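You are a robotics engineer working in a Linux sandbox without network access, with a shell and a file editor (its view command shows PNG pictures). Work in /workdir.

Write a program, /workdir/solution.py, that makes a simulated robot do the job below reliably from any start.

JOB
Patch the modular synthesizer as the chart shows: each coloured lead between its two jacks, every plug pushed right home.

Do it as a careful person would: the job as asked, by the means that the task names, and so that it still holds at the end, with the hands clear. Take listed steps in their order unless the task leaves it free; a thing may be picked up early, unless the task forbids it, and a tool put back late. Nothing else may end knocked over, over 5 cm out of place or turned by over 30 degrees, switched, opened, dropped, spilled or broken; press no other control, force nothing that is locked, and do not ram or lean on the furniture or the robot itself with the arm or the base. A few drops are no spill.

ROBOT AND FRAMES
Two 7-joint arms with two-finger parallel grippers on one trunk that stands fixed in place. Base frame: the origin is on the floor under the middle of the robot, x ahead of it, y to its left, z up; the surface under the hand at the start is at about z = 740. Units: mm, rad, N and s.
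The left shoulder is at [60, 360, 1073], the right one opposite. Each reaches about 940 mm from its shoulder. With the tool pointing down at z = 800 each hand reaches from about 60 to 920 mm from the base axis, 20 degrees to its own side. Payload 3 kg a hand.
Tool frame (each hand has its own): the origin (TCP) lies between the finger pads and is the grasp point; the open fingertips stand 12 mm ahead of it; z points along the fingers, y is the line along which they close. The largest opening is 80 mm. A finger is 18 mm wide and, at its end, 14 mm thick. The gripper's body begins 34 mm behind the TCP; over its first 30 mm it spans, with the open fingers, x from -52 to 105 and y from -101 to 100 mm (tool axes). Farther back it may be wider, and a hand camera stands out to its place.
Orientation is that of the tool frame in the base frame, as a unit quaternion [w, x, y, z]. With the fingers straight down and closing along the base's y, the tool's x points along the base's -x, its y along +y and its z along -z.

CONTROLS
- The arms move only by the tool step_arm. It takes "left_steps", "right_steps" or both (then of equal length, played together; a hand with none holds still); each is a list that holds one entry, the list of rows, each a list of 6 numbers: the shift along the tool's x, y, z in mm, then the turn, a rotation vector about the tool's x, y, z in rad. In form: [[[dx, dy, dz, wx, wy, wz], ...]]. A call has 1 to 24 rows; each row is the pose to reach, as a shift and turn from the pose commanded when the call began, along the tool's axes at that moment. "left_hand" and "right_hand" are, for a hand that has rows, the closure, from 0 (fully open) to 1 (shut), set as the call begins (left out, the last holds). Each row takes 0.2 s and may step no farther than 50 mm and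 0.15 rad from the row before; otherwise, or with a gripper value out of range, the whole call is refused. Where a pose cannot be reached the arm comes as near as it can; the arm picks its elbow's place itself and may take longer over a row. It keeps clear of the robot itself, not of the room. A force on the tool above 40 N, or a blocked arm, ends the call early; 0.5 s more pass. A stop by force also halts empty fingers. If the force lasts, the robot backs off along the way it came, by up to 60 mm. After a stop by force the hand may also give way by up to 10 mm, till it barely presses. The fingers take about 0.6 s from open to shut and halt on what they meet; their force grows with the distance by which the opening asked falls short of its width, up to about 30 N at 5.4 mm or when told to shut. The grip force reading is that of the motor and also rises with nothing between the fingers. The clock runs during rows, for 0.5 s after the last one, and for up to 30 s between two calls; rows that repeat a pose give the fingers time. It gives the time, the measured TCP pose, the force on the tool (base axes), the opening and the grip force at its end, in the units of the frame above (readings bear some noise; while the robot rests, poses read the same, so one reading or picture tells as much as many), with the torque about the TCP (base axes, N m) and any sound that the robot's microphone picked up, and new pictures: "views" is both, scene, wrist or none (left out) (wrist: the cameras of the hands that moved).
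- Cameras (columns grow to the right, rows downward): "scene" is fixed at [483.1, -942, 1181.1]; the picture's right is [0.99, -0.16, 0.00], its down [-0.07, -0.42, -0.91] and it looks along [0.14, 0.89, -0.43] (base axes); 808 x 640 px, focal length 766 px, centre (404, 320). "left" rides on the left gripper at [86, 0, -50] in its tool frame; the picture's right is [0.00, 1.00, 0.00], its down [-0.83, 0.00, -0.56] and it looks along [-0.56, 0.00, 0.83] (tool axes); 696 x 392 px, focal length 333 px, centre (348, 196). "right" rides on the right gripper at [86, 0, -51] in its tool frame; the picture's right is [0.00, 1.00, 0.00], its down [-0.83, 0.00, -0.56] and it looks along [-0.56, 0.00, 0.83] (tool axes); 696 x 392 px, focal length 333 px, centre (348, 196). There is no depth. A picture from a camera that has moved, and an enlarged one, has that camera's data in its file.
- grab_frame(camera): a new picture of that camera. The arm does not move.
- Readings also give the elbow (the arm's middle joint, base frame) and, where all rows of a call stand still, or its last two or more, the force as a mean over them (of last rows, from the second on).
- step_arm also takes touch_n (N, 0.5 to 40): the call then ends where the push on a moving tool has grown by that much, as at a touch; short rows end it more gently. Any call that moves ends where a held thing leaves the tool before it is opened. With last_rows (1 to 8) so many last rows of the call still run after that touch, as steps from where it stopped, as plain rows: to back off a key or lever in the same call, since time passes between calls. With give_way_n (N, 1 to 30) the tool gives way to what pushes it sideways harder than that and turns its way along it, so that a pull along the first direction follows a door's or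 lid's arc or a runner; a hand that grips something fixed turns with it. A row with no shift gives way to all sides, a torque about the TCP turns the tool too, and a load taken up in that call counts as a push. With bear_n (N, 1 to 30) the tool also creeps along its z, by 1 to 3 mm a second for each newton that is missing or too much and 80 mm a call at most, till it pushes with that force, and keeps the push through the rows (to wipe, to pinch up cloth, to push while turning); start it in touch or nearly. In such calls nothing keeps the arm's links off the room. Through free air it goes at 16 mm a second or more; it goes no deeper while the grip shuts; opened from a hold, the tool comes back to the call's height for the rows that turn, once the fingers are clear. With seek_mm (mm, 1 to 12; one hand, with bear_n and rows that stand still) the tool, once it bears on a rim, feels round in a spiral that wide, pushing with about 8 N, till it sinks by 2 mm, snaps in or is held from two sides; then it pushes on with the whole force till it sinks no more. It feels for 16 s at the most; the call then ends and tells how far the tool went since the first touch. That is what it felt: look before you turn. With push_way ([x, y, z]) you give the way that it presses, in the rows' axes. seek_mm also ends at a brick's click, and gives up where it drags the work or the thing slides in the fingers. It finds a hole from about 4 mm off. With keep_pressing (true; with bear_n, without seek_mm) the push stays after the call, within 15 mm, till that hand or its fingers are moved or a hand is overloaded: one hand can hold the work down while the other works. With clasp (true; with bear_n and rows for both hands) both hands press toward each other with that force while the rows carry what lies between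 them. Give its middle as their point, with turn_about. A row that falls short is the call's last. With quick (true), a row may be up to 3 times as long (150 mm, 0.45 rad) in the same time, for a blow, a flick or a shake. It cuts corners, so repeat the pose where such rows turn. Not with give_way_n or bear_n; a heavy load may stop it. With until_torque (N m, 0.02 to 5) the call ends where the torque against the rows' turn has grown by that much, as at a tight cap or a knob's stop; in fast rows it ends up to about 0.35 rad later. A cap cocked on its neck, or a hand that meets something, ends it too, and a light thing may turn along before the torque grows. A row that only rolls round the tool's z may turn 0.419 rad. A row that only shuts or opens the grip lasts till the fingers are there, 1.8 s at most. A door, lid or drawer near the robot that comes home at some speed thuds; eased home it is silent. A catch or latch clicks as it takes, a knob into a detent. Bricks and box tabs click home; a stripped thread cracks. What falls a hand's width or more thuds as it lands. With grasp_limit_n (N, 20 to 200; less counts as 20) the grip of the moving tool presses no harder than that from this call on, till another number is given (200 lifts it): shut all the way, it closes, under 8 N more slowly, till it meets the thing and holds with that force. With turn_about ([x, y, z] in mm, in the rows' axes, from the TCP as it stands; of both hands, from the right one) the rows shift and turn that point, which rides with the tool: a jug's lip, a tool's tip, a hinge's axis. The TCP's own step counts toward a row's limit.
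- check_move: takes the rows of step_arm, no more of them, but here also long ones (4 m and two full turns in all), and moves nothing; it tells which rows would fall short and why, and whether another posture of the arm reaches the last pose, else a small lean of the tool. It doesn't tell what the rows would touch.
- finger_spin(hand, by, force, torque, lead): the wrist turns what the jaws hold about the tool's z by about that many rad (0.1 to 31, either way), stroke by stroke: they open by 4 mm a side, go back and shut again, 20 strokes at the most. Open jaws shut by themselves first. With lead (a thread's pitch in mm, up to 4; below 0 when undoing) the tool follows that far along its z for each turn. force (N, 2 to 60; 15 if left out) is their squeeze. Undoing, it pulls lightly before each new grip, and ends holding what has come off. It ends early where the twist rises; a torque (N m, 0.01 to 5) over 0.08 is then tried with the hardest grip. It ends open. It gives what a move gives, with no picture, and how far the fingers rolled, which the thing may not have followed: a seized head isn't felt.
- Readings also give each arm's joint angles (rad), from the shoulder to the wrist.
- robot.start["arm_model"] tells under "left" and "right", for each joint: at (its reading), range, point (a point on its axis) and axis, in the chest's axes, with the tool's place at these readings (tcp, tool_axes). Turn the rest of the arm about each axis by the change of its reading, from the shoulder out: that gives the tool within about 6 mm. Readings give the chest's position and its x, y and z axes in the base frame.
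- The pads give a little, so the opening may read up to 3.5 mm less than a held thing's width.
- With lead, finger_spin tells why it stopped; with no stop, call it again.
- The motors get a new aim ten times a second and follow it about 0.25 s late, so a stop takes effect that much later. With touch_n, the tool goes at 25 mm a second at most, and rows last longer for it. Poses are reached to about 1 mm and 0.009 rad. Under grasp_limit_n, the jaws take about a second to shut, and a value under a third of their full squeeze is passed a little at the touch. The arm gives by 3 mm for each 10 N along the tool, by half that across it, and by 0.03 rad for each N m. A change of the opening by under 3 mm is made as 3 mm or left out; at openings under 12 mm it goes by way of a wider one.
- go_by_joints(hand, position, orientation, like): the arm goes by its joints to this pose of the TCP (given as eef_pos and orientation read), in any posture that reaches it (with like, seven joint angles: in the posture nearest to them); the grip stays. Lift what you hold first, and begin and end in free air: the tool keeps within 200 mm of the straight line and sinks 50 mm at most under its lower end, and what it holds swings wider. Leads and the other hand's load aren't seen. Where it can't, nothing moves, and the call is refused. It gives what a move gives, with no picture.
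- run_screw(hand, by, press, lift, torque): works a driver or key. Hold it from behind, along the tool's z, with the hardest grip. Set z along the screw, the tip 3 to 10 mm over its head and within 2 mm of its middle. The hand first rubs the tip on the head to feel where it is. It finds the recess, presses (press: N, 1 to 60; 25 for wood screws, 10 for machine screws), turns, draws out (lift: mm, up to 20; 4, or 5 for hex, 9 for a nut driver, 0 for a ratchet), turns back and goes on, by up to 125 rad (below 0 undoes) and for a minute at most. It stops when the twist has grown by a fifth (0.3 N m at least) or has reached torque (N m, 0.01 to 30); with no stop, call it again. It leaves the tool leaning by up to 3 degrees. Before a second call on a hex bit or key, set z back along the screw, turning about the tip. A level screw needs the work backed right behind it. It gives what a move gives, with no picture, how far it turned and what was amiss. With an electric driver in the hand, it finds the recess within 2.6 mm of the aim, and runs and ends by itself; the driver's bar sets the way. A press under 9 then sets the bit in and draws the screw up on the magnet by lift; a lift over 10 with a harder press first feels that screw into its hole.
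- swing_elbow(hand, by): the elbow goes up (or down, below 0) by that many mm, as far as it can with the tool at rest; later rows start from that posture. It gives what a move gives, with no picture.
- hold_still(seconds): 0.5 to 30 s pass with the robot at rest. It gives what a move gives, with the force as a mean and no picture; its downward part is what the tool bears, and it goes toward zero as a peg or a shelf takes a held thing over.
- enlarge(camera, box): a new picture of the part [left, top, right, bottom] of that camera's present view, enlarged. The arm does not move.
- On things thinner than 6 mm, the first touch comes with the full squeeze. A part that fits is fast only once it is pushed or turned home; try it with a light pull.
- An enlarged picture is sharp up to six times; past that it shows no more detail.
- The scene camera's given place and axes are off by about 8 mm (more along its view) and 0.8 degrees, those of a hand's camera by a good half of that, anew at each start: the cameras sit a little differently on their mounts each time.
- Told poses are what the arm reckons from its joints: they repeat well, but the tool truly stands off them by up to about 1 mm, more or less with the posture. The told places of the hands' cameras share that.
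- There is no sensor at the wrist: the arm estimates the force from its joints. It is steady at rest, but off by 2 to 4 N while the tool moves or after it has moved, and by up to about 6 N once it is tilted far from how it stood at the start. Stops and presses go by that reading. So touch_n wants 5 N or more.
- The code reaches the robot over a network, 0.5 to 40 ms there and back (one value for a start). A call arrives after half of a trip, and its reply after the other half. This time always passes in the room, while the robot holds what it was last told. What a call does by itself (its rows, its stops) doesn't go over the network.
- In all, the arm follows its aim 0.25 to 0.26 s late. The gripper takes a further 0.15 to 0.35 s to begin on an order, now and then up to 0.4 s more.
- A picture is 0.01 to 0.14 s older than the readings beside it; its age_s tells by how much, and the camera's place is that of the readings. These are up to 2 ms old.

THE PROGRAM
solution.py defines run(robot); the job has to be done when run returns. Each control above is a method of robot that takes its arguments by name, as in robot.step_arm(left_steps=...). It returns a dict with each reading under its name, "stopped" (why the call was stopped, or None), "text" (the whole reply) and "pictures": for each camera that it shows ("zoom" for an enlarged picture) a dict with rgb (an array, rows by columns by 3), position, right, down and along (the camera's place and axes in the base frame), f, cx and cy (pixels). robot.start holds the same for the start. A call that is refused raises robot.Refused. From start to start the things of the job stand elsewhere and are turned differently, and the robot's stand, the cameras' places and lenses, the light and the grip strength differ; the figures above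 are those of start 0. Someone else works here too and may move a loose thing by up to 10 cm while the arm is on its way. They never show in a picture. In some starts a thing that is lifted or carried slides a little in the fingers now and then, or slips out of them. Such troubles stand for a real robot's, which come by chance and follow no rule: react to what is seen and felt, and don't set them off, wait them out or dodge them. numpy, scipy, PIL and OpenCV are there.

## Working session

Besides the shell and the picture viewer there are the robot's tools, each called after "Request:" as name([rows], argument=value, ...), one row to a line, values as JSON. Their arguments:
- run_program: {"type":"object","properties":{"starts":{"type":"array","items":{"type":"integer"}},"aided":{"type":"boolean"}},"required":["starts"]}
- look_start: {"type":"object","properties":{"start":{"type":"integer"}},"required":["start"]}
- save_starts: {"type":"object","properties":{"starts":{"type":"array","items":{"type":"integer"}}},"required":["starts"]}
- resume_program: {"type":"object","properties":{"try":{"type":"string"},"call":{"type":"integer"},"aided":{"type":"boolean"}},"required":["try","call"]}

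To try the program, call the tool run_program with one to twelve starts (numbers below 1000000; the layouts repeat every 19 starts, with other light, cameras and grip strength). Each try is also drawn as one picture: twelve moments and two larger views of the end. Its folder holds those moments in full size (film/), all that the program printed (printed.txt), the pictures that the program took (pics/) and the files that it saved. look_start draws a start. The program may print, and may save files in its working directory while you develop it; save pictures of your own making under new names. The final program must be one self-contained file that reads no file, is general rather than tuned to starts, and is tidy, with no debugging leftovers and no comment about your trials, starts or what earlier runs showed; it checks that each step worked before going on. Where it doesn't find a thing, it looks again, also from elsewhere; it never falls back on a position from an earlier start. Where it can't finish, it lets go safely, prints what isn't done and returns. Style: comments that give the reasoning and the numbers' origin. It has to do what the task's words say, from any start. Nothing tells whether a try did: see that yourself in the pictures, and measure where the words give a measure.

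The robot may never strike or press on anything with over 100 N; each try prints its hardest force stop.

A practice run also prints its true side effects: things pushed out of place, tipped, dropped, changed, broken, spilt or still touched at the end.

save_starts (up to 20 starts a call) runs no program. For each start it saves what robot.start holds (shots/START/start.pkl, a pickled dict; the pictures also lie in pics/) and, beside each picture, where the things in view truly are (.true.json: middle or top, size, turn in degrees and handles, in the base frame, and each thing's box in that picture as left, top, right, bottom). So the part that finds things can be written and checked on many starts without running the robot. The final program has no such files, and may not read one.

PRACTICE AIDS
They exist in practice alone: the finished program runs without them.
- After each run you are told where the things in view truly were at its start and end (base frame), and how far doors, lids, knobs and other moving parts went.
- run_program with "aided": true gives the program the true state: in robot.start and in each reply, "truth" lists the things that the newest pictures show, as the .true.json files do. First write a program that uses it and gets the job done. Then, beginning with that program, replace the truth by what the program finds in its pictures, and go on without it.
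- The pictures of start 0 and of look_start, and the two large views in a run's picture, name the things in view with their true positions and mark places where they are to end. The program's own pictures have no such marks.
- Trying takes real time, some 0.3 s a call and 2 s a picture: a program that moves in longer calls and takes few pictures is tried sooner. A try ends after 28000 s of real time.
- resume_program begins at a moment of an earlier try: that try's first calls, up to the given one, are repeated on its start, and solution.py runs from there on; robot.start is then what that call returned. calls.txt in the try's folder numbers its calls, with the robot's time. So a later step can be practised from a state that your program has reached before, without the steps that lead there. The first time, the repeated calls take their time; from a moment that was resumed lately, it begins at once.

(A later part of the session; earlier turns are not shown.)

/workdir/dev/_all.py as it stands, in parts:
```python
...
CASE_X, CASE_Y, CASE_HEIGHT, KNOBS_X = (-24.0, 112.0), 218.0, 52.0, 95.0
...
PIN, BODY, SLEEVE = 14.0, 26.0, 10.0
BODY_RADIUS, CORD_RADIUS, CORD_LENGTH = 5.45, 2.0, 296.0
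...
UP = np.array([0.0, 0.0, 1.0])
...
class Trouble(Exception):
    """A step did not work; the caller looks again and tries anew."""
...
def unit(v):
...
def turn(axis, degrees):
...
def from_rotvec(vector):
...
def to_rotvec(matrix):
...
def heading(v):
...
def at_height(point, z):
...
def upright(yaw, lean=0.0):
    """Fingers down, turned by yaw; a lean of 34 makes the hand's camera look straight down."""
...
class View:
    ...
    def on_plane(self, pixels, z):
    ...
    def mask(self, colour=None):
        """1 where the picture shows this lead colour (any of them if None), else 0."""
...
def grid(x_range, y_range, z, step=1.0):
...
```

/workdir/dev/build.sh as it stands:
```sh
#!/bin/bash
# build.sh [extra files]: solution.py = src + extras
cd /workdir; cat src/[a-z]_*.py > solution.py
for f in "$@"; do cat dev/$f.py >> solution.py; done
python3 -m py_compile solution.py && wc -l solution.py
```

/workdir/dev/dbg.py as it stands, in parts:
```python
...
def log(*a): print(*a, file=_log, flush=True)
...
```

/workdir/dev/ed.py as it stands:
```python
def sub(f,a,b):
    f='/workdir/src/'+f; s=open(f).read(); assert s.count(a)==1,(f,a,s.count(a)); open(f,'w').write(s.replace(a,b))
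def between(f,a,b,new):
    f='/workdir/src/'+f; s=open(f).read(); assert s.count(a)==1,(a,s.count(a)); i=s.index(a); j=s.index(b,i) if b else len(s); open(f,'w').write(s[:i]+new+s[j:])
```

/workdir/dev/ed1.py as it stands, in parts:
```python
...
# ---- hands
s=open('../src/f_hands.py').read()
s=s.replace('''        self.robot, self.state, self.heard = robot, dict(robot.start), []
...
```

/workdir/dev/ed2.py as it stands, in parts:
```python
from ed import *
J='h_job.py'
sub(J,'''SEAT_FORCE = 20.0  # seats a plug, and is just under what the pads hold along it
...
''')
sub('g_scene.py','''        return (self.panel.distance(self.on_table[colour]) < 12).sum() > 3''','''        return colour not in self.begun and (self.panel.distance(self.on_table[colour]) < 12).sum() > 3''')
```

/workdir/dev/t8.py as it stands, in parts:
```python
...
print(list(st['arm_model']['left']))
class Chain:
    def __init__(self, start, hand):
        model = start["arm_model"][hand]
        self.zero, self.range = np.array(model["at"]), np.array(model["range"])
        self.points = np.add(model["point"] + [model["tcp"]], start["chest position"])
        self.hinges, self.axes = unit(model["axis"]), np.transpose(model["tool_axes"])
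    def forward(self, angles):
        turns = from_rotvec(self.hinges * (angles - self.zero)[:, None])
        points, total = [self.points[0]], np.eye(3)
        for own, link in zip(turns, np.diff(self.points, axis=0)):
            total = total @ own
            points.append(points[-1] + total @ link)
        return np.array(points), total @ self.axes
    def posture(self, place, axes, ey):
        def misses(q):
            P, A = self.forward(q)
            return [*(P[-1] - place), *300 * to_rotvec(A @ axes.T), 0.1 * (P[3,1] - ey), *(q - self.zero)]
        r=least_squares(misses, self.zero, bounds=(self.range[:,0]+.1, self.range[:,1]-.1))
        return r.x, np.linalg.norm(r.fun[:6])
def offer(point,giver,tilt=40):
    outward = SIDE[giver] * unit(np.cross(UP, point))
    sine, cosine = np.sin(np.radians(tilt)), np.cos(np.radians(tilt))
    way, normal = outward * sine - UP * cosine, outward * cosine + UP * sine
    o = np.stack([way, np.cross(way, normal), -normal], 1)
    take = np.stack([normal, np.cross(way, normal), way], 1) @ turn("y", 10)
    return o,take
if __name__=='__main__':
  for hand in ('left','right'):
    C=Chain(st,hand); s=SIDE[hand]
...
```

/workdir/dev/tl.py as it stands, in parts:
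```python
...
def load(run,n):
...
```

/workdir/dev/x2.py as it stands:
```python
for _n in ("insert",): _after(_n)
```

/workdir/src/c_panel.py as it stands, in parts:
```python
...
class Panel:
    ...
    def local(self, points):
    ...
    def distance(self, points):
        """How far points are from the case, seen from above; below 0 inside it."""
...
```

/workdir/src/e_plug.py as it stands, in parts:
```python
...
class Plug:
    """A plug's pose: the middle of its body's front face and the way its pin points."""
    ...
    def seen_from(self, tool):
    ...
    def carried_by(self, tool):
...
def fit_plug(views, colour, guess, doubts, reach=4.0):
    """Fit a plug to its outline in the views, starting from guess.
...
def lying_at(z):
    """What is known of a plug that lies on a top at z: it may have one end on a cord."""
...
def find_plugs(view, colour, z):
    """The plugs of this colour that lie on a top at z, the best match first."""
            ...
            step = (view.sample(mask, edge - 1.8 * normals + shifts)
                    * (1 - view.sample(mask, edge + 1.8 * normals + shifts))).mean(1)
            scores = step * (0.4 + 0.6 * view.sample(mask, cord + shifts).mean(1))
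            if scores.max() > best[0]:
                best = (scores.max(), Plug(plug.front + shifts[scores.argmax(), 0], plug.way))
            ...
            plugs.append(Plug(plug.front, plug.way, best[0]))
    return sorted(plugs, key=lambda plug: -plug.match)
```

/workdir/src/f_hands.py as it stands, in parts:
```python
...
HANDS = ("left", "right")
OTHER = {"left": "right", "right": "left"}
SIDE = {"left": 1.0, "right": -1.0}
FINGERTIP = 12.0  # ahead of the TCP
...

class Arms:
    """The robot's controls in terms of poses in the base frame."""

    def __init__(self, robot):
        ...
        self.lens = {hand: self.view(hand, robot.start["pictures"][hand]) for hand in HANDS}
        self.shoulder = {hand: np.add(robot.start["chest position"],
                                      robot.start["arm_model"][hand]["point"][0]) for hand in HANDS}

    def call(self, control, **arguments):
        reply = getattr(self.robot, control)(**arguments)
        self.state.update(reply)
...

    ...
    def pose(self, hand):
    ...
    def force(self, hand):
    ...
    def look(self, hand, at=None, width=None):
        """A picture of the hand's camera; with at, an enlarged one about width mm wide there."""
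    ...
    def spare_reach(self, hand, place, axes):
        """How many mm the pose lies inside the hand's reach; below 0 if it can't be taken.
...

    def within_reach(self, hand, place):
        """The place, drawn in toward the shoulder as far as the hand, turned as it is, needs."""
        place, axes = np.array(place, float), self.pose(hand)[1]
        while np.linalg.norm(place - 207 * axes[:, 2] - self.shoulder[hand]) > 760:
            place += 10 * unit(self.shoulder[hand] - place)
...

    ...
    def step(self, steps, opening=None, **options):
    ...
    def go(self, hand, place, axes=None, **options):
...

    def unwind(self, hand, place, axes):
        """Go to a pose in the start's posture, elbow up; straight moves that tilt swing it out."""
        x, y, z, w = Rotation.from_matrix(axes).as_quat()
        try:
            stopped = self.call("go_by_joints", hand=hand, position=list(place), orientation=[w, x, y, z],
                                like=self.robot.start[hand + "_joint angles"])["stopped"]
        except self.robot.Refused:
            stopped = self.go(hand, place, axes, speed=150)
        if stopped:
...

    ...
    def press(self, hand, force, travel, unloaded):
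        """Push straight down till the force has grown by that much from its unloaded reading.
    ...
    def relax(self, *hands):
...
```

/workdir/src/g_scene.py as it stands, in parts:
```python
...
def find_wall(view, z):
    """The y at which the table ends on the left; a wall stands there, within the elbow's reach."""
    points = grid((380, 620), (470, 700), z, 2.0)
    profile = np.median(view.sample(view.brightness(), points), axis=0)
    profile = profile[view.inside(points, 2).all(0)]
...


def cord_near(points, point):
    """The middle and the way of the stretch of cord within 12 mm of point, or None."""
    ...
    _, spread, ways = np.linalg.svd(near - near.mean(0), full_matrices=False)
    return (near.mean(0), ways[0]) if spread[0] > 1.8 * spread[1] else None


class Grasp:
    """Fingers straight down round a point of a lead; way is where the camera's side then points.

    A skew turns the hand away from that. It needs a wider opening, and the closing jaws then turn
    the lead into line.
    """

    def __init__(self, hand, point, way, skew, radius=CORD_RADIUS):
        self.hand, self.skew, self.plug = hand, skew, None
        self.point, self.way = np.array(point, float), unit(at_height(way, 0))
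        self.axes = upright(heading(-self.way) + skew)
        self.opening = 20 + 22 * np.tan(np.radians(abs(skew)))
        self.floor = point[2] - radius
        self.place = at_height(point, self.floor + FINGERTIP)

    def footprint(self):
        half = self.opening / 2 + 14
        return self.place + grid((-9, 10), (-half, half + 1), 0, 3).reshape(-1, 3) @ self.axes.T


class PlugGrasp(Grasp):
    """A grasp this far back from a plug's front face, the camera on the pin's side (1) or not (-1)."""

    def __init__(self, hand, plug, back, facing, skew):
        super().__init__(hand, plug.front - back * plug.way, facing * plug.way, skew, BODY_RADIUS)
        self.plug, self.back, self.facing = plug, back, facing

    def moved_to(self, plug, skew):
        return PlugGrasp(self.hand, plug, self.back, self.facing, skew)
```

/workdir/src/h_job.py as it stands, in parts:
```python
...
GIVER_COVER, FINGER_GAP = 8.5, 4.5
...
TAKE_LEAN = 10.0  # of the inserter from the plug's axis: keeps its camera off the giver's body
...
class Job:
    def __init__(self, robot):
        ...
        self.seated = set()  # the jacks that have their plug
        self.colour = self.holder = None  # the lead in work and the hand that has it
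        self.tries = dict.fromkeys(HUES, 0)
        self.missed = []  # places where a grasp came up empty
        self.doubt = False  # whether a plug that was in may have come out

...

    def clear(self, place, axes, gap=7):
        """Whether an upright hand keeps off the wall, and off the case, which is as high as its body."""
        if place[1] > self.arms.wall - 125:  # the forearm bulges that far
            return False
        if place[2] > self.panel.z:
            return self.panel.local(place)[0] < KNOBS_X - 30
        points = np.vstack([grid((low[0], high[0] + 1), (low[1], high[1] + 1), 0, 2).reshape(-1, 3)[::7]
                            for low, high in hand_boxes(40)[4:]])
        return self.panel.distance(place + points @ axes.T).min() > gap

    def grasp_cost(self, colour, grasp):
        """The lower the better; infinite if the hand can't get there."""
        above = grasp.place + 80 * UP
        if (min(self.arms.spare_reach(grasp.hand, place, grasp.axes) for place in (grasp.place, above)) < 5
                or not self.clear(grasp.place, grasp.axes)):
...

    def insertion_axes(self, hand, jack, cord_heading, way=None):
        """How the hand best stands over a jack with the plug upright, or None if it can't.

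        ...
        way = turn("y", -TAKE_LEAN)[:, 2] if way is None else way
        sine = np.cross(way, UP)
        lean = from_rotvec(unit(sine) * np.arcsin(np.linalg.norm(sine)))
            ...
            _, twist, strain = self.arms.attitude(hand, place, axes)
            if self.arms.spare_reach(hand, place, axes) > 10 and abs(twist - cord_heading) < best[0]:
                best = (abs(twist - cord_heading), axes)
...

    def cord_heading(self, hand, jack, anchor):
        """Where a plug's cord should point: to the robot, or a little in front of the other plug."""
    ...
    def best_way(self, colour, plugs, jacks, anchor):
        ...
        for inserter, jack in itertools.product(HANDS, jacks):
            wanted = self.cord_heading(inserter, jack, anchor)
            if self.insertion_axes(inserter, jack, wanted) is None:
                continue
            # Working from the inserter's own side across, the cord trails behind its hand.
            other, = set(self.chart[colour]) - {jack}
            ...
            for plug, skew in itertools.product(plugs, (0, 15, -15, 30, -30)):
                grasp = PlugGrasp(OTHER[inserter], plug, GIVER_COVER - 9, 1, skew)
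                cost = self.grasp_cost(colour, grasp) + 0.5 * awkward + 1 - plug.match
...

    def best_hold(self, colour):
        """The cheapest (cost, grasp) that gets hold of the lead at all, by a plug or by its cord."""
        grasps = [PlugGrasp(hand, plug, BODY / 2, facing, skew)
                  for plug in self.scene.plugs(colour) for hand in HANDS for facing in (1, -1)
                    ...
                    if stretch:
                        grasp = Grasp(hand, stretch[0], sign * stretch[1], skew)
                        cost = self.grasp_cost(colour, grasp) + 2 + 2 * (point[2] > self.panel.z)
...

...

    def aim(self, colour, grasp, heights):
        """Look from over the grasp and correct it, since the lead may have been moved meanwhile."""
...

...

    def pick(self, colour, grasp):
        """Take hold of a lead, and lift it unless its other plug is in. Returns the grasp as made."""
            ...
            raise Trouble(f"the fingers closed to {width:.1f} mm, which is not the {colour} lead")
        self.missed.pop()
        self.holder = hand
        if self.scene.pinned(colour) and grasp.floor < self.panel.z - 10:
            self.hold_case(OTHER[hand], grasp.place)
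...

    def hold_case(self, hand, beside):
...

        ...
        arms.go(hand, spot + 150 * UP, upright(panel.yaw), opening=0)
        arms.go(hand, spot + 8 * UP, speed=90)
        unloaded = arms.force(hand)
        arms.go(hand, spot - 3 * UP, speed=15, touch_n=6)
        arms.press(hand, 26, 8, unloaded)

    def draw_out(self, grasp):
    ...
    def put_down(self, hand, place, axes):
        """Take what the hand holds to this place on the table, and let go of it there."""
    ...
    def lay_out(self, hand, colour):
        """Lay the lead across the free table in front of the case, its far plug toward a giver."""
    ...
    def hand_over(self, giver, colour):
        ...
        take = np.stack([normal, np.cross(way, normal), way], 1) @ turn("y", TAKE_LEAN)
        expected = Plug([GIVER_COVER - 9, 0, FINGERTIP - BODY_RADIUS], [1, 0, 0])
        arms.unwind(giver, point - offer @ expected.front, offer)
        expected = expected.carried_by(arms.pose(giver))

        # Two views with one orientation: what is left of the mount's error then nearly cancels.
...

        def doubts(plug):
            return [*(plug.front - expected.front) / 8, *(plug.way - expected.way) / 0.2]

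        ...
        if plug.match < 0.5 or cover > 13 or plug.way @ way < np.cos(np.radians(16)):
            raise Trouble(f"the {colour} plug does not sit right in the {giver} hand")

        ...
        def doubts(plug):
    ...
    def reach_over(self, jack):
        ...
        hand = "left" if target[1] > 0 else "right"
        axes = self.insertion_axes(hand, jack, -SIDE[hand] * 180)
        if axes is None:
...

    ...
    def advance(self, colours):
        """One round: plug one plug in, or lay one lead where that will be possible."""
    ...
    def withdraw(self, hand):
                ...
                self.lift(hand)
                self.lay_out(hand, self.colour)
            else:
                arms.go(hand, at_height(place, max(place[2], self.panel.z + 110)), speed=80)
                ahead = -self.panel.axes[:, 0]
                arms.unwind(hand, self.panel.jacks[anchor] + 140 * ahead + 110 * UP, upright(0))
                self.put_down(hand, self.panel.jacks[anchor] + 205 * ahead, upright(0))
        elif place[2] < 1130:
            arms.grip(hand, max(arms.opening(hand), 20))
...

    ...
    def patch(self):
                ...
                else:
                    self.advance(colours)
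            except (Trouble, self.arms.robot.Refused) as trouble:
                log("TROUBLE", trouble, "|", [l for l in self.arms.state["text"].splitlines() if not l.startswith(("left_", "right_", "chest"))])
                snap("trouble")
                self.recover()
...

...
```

View /workdir/dev/m0.png

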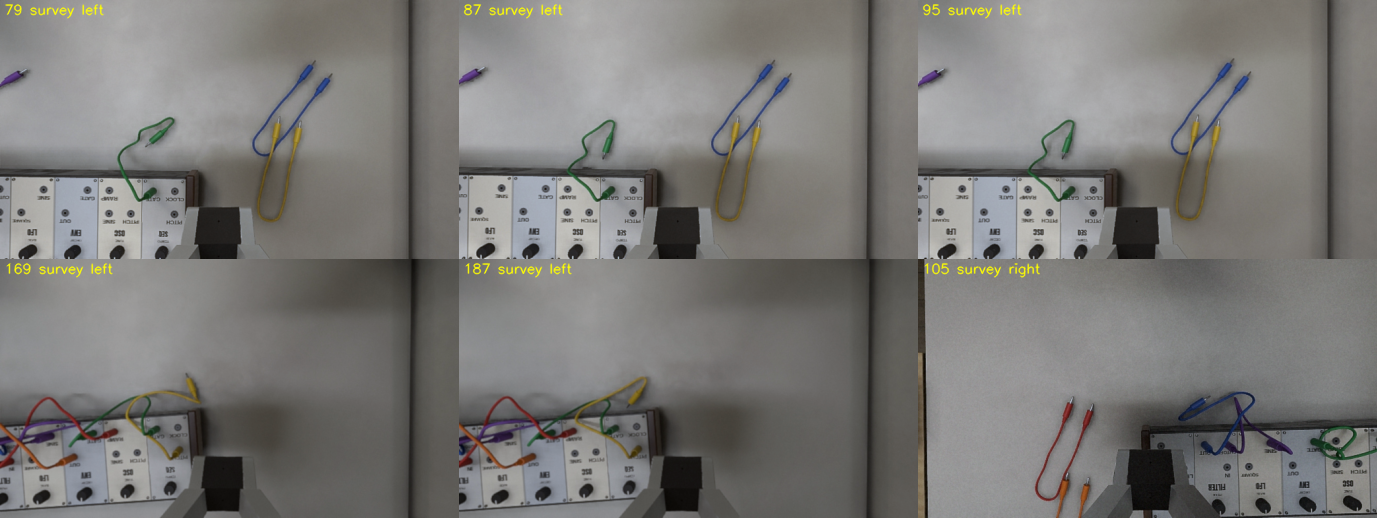

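```bash
cd /workdir/dev; cat ../src/c_panel.py | sed -n 1,45p; python3 - <<'E'
from ed import *
# ---- kinematics
sub('f_hands.py','''class Arms:
    """The robot's controls''','''class Chain:
    """One arm's joints, from the robot's model of it."""

    def __init__(self, start, hand):
        model = start["arm_model"][hand]
        self.home, self.limits = np.array(model["at"]), np.transpose(model["range"])
        self.points = np.vstack([model["point"], model["tcp"]]) + start["chest position"]
        self.hinges, self.axes = unit(model["axis"]), np.transpose(model["tool_axes"])

    def tool(self, angles):
        place, turned = self.points[0], np.eye(3)
        turns = from_rotvec(self.hinges * (angles - self.home)[:, None])
        for own, link in zip(turns, np.diff(self.points, axis=0)):
            turned = turned @ own
            place = place + turned @ link
        return place, turned @ self.axes

    def elbow_up(self, place, axes):
        """Joint angles for a pose with the upper arm hardly rolled, which keeps the elbow up and in."""
        def misses(angles):
            tool = self.tool(angles)
            return [*(tool[0] - place), *300 * to_rotvec(tool[1] @ axes.T), 20 * (angles[2] - 0.25)]

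        return least_squares(misses, self.home, bounds=self.limits).x


class Arms:
    """The robot's controls''')
between('f_hands.py','        self.shoulder = {hand: np.add(','\n    def call(','''        self.chain = {hand: Chain(robot.start, hand) for hand in HANDS}
        self.shoulder = {hand: self.chain[hand].points[0] for hand in HANDS}
''')
between('f_hands.py','    def unwind(','        except self.robot.Refused','''    def unwind(self, hand, place, axes):
        """Go to a pose with the elbow up. A straight move that tilts the hand swings it to the wall."""
        self.relax(hand)
        x, y, z, w = Rotation.from_matrix(axes).as_quat()
        try:
            stopped = self.call("go_by_joints", hand=hand, position=list(place), orientation=[w, x, y, z],
                                like=list(self.chain[hand].elbow_up(place, axes)))["stopped"]
''')
# ---- plugs
sub('e_plug.py','''    return sorted(plugs, key=lambda plug: -plug.match)''','''    return sorted(plugs, key=lambda plug: -plug.match)


def locate_plug(views, colour, expected, floor):
    """The plug that is about where expected, from two views side by side; None if there is none.

    Mostly it lies flat on the floor, but a curled cord can tip it or hold it up in the air.
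    """
    def anyhow(plug):
        return [(plug.front[2] - floor - BODY_RADIUS) / 20, plug.way[2] / 0.5]

    best = (0.45, None)
    for height, view in itertools.product((0, 12, 24, 36, 48), views):
        for guess in find_plugs(view, colour, floor + height):
            off = np.linalg.norm((guess.front - expected.front)[:2])
            if off > 20 + height or guess.way @ expected.way < 0.5:
                continue
            fits = [(0.0, fit_plug(views, colour, guess, lying_at(floor), 2.0))] if height == 0 else []
            fits += [(0.1, fit_plug(views, colour, Plug(guess.front, guess.way + slope * UP), anyhow))
                     for slope in (0, -0.35, 0.35, -0.8)]
            for handicap, plug in fits:
                if plug.front[2] > floor:
                    best = max(best, (plug.match - handicap - off / 200, plug), key=lambda fit: fit[0])
        if best[0] > 0.7:
            break
    return best[1]''')
# ---- grasps
between('g_scene.py','class Grasp:',None,'''class Grasp:
    """Fingers down round a point of a lead over a floor; way is where the camera's side then points.

    A skew turns the hand away from that. It needs a wider opening, and the closing jaws then turn
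    the lead into line.
    """

    def __init__(self, hand, point, way, skew, floor, radius=CORD_RADIUS):
        self.hand, self.skew, self.floor, self.plug = hand, skew, floor, None
        self.point, self.way = np.array(point, float), unit(at_height(way, 0))
        # The hand leans with a tipped plug, up to where its camera comes near the table.
        slope = np.degrees(np.arcsin(way[2]))
        self.axes = upright(heading(-self.way) + skew, np.clip(slope, -15, 15) * (abs(slope) > 6))
        self.opening = 20 + 22 * np.tan(np.radians(abs(skew)))
        z, lowest = point[2] - radius + FINGERTIP, floor + np.abs(self.axes[2]) @ [9, 0, FINGERTIP]
        self.hovers = z > lowest + 3
        self.place = point + self.axes[:, 2] / self.axes[2, 2] * ((z if self.hovers else lowest) - point[2])

    def footprint(self):
        half = self.opening / 2 + 14
        return self.place + grid((-9, 10), (-half, half + 1), 0, 3).reshape(-1, 3) @ self.axes.T


class PlugGrasp(Grasp):
    """A grasp this far back from a plug's front face, the camera on the pin's side (1) or not (-1)."""

    def __init__(self, hand, plug, back, facing, skew, floor):
        super().__init__(hand, plug.front - back * plug.way, facing * plug.way, skew, floor, BODY_RADIUS)
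        self.plug, self.back, self.facing = plug, back, facing

    def moved_to(self, plug, skew):
        return PlugGrasp(self.hand, plug, self.back, self.facing, skew, self.floor)
''')
sub('g_scene.py','''    return (near.mean(0), ways[0]) if''','''    return (near.mean(0), ways[0]) if''')
between('g_scene.py','    points = grid((380, 620), (470, 700), z, 2.0)','    profile = np.median','''    x = view.place[0]  # the camera looks straight down
    points = grid((x - 100, x + 60), (470, 700), z, 2.0)
''')
# ---- job
sub('h_job.py','grasp = PlugGrasp(OTHER[inserter], plug, GIVER_COVER - 9, 1, skew)','grasp = PlugGrasp(OTHER[inserter], plug, GIVER_COVER - 9, 1, skew, self.panel.floor(plug.front))')
sub('h_job.py','PlugGrasp(hand, plug, BODY / 2, facing, skew)','PlugGrasp(hand, plug, BODY / 2, facing, skew, self.panel.floor(plug.front))')
sub('h_job.py','Grasp(hand, stretch[0], sign * stretch[1], skew)','Grasp(hand, stretch[0], sign * stretch[1], skew, self.panel.floor(point))')
between('h_job.py','    def clear(self','    def grasp_cost','''    def clear(self, place, axes, gap=7):
        """Whether a hand on the table keeps off the wall, the case and the plugs that are in."""
        panel = self.panel
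        if place[1] > self.arms.wall - 125:  # the forearm bulges that far
            return False
        if place[2] > panel.z and panel.distance(place) < 0:
            return panel.local(place)[0] < KNOBS_X - 30
        points = place + UNDERSIDE @ axes.T
        low = points[points[:, 2] < panel.z + BODY + SLEEVE + 10]
        return (np.all(panel.distance(points[points[:, 2] < panel.z + 7]) > gap)
                and all(np.all(np.linalg.norm((low - panel.jacks[jack])[:, :2], axis=1) > gap + BODY_RADIUS)
                        for jack in self.seated))

''')
sub('f_hands.py','''class Chain:''','''UNDERSIDE = np.vstack([np.linspace((x, low[1], high[2]), (x, high[1], high[2]), 25)
                       for low, high in hand_boxes(40) for x in np.linspace(low[0], high[0], 5)])


class Chain:''')
between('h_job.py','    def aim(self','    def pick(self','''    def aim(self, colour, grasp):
        """Look from both sides of the grasp and correct it: the lead may have been moved meanwhile."""
        arms, hand, views = self.arms, grasp.hand, []
        for side in (-35, 35):
            place = arms.within_reach(hand, grasp.place + 70 * UP + side * grasp.axes[:, 1], grasp.axes)
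            arms.go(hand, place, grasp.axes, opening=grasp.opening)
            views.append(arms.look(hand))
        if grasp.plug:
            plug = locate_plug(views, colour, grasp.plug, grasp.floor)
            grasp = plug and grasp.moved_to(plug, grasp.skew)
            log("    aimed", plug and (plug.front, plug.way * 57, round(plug.match, 2), grasp.hovers))
        else:
            points = [view.on_plane(np.argwhere(view.mask(colour))[:, ::-1], grasp.point[2]) for view in views]
            stretch = cord_near(np.vstack(points), grasp.point)
            grasp = stretch and Grasp(hand, stretch[0], grasp.way, grasp.skew, grasp.floor)
        if not grasp:
            raise Trouble(f"the {colour} lead is not where it was")
        if not self.clear(grasp.place, grasp.axes, 3):
            raise Trouble(f"the {colour} lead is too close to the case")
        return grasp

    def straddle(self, colour, grasp):
        """Bring the open fingers down, one on each side of the lead.

        If one of them lands on something, as on the lead's other plug, they come down in front of
        the pin instead and slide back along the plug, which pushes its neighbour away.
        """
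        arms, hand = self.arms, grasp.hand
        past_pin = grasp.back + PIN + 9 + 8 if grasp.plug else None  # half a finger, and 8 to spare
        for run_up in (0, past_pin, past_pin + 25) if grasp.plug else (0,):
            grasp = self.aim(colour, grasp)
            place = grasp.place + (run_up and run_up * unit(at_height(grasp.plug.way, 0)))
            if not self.clear(place, grasp.axes, 3):
                break
            arms.go(hand, place + 45 * UP, grasp.axes, speed=110)
            arms.go(hand, place + 15 * UP, speed=80)
            arms.go(hand, place - (0 if grasp.hovers else 4) * UP, speed=15, touch_n=6)
            z = arms.pose(hand)[0][2]
            if z < place[2] + 2.4:  # on a cord it would be 4 mm
                if run_up:
                    arms.go(hand, at_height(place, z + 1.2), speed=25)
                    arms.go(hand, at_height(grasp.place, z + 1.2), speed=30)
                return grasp
        raise Trouble(f"the fingers find no room beside the {colour} lead")

''')
sub('f_hands.py','''    def within_reach(self, hand, place):
        """The place, drawn in toward the shoulder as far as the hand, turned as it is, needs."""
        place, axes = np.array(place, float), self.pose(hand)[1]
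''','''    def within_reach(self, hand, place, axes=None):
        """The place, drawn in toward the shoulder as far as the hand needs; axes None keeps them."""
        place, axes = np.array(place, float), self.pose(hand)[1] if axes is None else axes
''')
sub('h_job.py','''        unloaded = arms.force(hand)
        arms.go(hand, spot - 3 * UP, speed=15, touch_n=6)
        arms.press(hand, 26, 8, unloaded)
''','''        arms.step({hand: [np.zeros(6)] * 10}, bear_n=18, keep_pressing=True)
''')
sub('h_job.py','arms.go(hand, spot + 8 * UP, speed=90)','arms.go(hand, spot + 4 * UP, speed=90)')
sub('h_job.py','''        expected = Plug([GIVER_COVER - 9, 0, FINGERTIP - BODY_RADIUS], [1, 0, 0])
        arms.unwind(giver, point - offer @ expected.front, offer)
        expected = expected.carried_by(arms.pose(giver))
''','''        meant = np.array([GIVER_COVER - 9, 0, FINGERTIP - BODY_RADIUS])  # the plug's front, in the giver
        arms.unwind(giver, point - offer @ meant, offer)
        offered = arms.pose(giver)
        expected = Plug(meant, [1, 0, 0]).carried_by(offered)
''')
between('h_job.py','''        def doubts(plug):
            return [*(plug.front - expected.front) / 8''','            raise Trouble(f"the {colour} plug does not sit right','''        def doubts(plug):  # the jaws centre the plug; it can only slide or swing between them
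            seen = plug.seen_from(offered)
            return [*(seen.front - meant) / [8, 2.5, 4], *seen.way[1:] / [0.05, 0.25]]

        guesses = [Plug(meant + [slid, 0, 0], [1, 0, swung]).carried_by(offered)
                   for slid in (0, 5, -5) for swung in (0, 0.25)]
        plug = max((fit_plug(views, colour, guess, doubts, 5.0) for guess in guesses),
                   key=lambda plug: plug.match)
        cover = plug.seen_from(offered).front[0] + 9
        log("    offered", round(plug.match, 2), plug.seen_from(offered).front, plug.seen_from(offered).way * 57)
        if plug.match < 0.5 or cover > 14.5 or plug.way @ way < np.cos(np.radians(20)):
''')
# reach margin: plan with a hand that does not lean, and prefer a free choice of its turn
between('h_job.py','    def insertion_axes(','        sine = np.cross(way, UP)','''    def insertion_axes(self, hand, jack, cord_heading, way, spare=0):
        """How the hand best stands over a jack with the plug upright, or None if it can't.

        The cord leaves the fingers on the side away from the camera and should point to where the
        rest of the lead is. way is the plug's axis in the tool.
        """
''')
sub('h_job.py','self.arms.spare_reach(hand, place, axes) > 10 and','self.arms.spare_reach(hand, place, axes) > spare and')
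sub('h_job.py','''            wanted = self.cord_heading(inserter, jack, anchor)
            if self.insertion_axes(inserter, jack, wanted) is None:
                continue
''','''            if self.insertion_axes(inserter, jack, 0, UP, 10) is None:
                continue
''')
sub('h_job.py','axes = self.insertion_axes(hand, jack, -SIDE[hand] * 180)','axes = self.insertion_axes(hand, jack, -SIDE[hand] * 180, turn("y", -TAKE_LEAN)[:, 2])')
sub('h_job.py','''        self.holder = hand
        if self.scene.pinned''','''        self.holder, self.grasp = hand, grasp
        if self.scene.pinned''')
sub('h_job.py','self.colour = self.holder = None  # the lead in work and the hand that has it','self.colour = self.holder = self.grasp = None  # the lead in work, who has it, and from where')
sub('h_job.py','''                self.lay_out(hand, self.colour)
            else:
''','''                self.lay_out(hand, self.colour)
            elif hand == self.grasp.hand:  # back the way it came, which untwists the cord
                if place[2] > self.grasp.place[2] + 130:
                    arms.unwind(hand, self.grasp.place + 130 * UP, self.grasp.axes)
                self.put_down(hand, self.grasp.place, self.grasp.axes)
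            else:
''')
E
```

```text
# ---------------------------------------------------------------------------- the panel

class Panel:
    """Where the synthesizer stands: the middle of its front row of jacks, and its yaw."""

    def __init__(self, origin, yaw):
        self.origin, self.yaw = np.array(origin, float), float(yaw)
        self.axes = turn("z", yaw)
        self.z = self.origin[2]
        self.table = self.z - CASE_HEIGHT
        self.jacks = self.origin + JACK_XY @ self.axes[:, :2].T

    def local(self, points):
        return (np.asarray(points, float) - self.origin) @ self.axes

    def distance(self, points):
        """How far points are from the case, seen from above; below 0 inside it."""
        local = self.local(points)
        x = np.maximum(CASE_X[0] - local[..., 0], local[..., 0] - CASE_X[1])
        y = np.abs(local[..., 1]) - CASE_Y
        return np.hypot(np.maximum(x, 0), np.maximum(y, 0)) + np.minimum(np.maximum(x, y), 0)

    def in_work_area(self, points):
        """Which points are over the table, but not behind the case, where the chart stands."""
        local = self.local(points)
        behind = (local[..., 0] > CASE_X[1] + 20) & (np.abs(local[..., 1]) < CASE_Y + 20)
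        return ~behind & (np.abs(points[..., 0] - 600) < 400) & (np.abs(points[..., 1]) < 570)


def find_rings(view, z, x_range, y_range):
    """The places on the plane z that are dark in a ring and brighter all round it."""
    points = grid(x_range, y_range, z)
    plan = cv2.GaussianBlur(view.sample(view.brightness(), points), (0, 0), 0.7)

    def shifted(offset):
        move = np.float32([[1, 0, -offset[1]], [0, 1, -offset[0]]])
        return cv2.warpAffine(plan, move, plan.shape[::-1])

    steps = [shifted(way * (RING_RADIUS + 1.8)) - shifted(way * (RING_RADIUS - 1.6))
             for way in circle(10)]
    score = np.sort(steps, axis=0)[2] * view.inside(points, 8)  # a label may spoil two ways
    return points[(score > 0.07) & (score >= cv2.dilate(score, np.ones((13, 13))))]
```

```bash
cd /workdir/dev; python3 - <<'E'
from ed import *
sub('c_panel.py','''    def in_work_area(''','''    def floor(self, point):
        """The height of the top under a point."""
        return self.z if point[2] > self.z and self.distance(point) < 0 else self.table

    def in_work_area(''')
E
cat > t12.py <<'E'
from tl import *
import re,sys
st=pickle.load(open('/workdir/shots/0/start.pkl','rb'))
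from t8 import offer
for hand in HANDS:
    C=Chain(st,hand); s=SIDE[hand]
    for point in [(470,0,1085),(480,100,932),(480,-200,932),(620,-200,932),(560,-260,932)]:
        point=np.array(point,float)*[1,s,1]; o,t=offer(point,hand); q=C.elbow_up(point,o)
        # path from an upright pick pose
        out=[]
        for yaw in (-60,0,60):
            p0=np.array([point[0]-90,point[1]-40*s,min(point[2],882) if point[2]<1000 else 1085]); q0=C.elbow_up(p0,upright(yaw))
            P=np.array([C.tool(q0+(q-q0)*u)[0] for u in np.linspace(0,1,11)])
            anchor=point+[115,-40*s,-104]
            out.append((round(np.linalg.norm(P-anchor,axis=1).max()),round(P[:,2].min())))
        print(hand,point,q,np.linalg.norm(C.tool(q)[0]-point).round(1),out)
for run,vs,colour in [('016_start0',(128,129),'orange'),('016_start12',(171,172),'red'),('016_start12',(175,176),'red'),('016_start12',(46,47),'blue'),('016_start12',(113,114),'blue'),('016_start12',(119,120),'blue'),('016_start2',(145,146),'blue'),('016_start2',(192,193),'blue')]:
    V=[load(run,v) for v in vs]; t0=time.time()
    t=V[0].tool; P=find_plugs(V[0],colour,740.4)
    e=min(P,key=lambda p:np.linalg.norm(p.front[:2]-t[0][:2])) if P else Plug(at_height(t[0],746),t[1][:,0])
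    p=locate_plug(V,colour,e,740.4); print(vs,[v.who for v in V],e.front,p and (p.front,p.way*57,round(p.match,2)),round(time.time()-t0,1))
E
python3 t12.py 2>&1 | tail -20
```

```text
Traceback (most recent call last):
  File "/workdir/dev/t12.py", line 4, in <module>
    from t8 import offer
  File "/workdir/dev/t8.py", line 4, in <module>
    exec(open('src/a_head.py').read())
         ~~~~^^^^^^^^^^^^^^^^^
FileNotFoundError: [Errno 2] No such file or directory: 'src/a_head.py'
```

```bash
cd /workdir/dev; sed -i "s|open('src/a_head.py')|open('/workdir/src/a_head.py')|" t8.py; python3 t12.py 2>&1 | tail -20
```

```text
['at', 'range', 'point', 'axis', 'slides', 'tcp', 'tool_axes']
left [ 470.    0. 1085.] [ 0.32 -0.16  0.25  2.36  1.21  0.8  -1.84] 0.0 [(230, 1078), (230, 1078), (230, 1078)]
left [480. 100. 932.] [ 0.19  0.02  0.25  2.54  1.62  0.66 -2.34] 0.0 [(212, 882), (212, 882), (212, 882)]
left [ 480. -200.  932.] [ 0.59  0.56  0.25  1.79  1.1   0.76 -2.01] 0.0 [(212, 882), (212, 882), (212, 882)]
left [ 620. -200.  932.] [ 0.48  0.85  0.25  1.32  0.87  0.88 -1.8 ] 0.0 [(212, 882), (212, 882), (212, 882)]
left [ 560. -260.  932.] [ 0.59  0.87  0.25  1.28  0.85  0.91 -1.79] 0.0 [(212, 882), (212, 882), (212, 882)]
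right [ 470.   -0. 1085.] [ 0.32 -0.16  0.25  2.36  1.21  0.8  -1.84] 0.0 [(230, 1078), (230, 1078), (230, 1078)]
right [ 480. -100.  932.] [ 0.19  0.02  0.25  2.54  1.62  0.66 -2.34] 0.0 [(212, 882), (212, 882), (212, 882)]
right [480. 200. 932.] [ 0.59  0.56  0.25  1.79  1.1   0.76 -2.01] 0.0 [(212, 882), (212, 882), (212, 882)]
right [620. 200. 932.] [ 0.48  0.85  0.25  1.32  0.87  0.88 -1.8 ] 0.0 [(212, 882), (212, 882), (212, 882)]
right [560. 260. 932.] [ 0.59  0.88  0.25  1.28  0.85  0.91 -1.79] 0.0 [(212, 882), (212, 882), (212, 882)]
(128, 129) ['aim', 'aim'] [425.12 -11.3  745.85] (array([425.87, -10.15, 742.42]), array([-52.09,  22.59,   5.  ]), np.float64(0.47)) 7.3
(171, 172) ['aim', 'aim'] [558.69  95.02 745.85] (array([544.29, 111.89, 751.43]), array([  8.68,  33.55, -45.26]), np.float64(0.97)) 2.7
(175, 176) ['aim', 'aim'] [538.67  98.98 745.85] None 6.2
(46, 47) ['aim', 'aim'] [540.43 246.67 745.85] (array([540.56, 246.42, 746.18]), array([-55.35, -13.45,   1.99]), np.float64(0.88)) 1.2
(113, 114) ['aim', 'aim'] [ 509.43 -286.41  745.85] (array([ 509.84, -286.95,  745.91]), array([ 32.  , -46.86,   5.41]), np.float64(0.8)) 1.2
(119, 120) ['aim', 'aim'] [ 509.37 -266.39  745.85] None 6.6
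(145, 146) ['aim', 'aim'] [522.71 -65.67 745.85] (array([522.78, -65.09, 742.18]), array([-40.58, -15.32, -36.97]), np.float64(0.84)) 1.8
(192, 193) ['aim', 'aim'] [399.99 -63.75 745.85] None 8.6
```

```bash
cd /workdir/dev; python3 - <<'E'
from ed import *
sub('h_job.py','self.missed = []  # places where a grasp came up empty','self.missed = []  # places of grasps that led to nothing since the last that did')
sub('h_job.py','''        self.missed.pop()
''','')
sub('h_job.py','''                else:
                    self.advance(colours)
''','''                else:
                    self.advance(colours)
                    self.missed.clear()
''')
E
cd ..; echo 'MAX_ROUNDS = 20' >> dev/x2.py; dev/build.sh dbg x2; python3 -m pyflakes solution.py 2>/dev/null | head
```

```text
1661 solution.py
```

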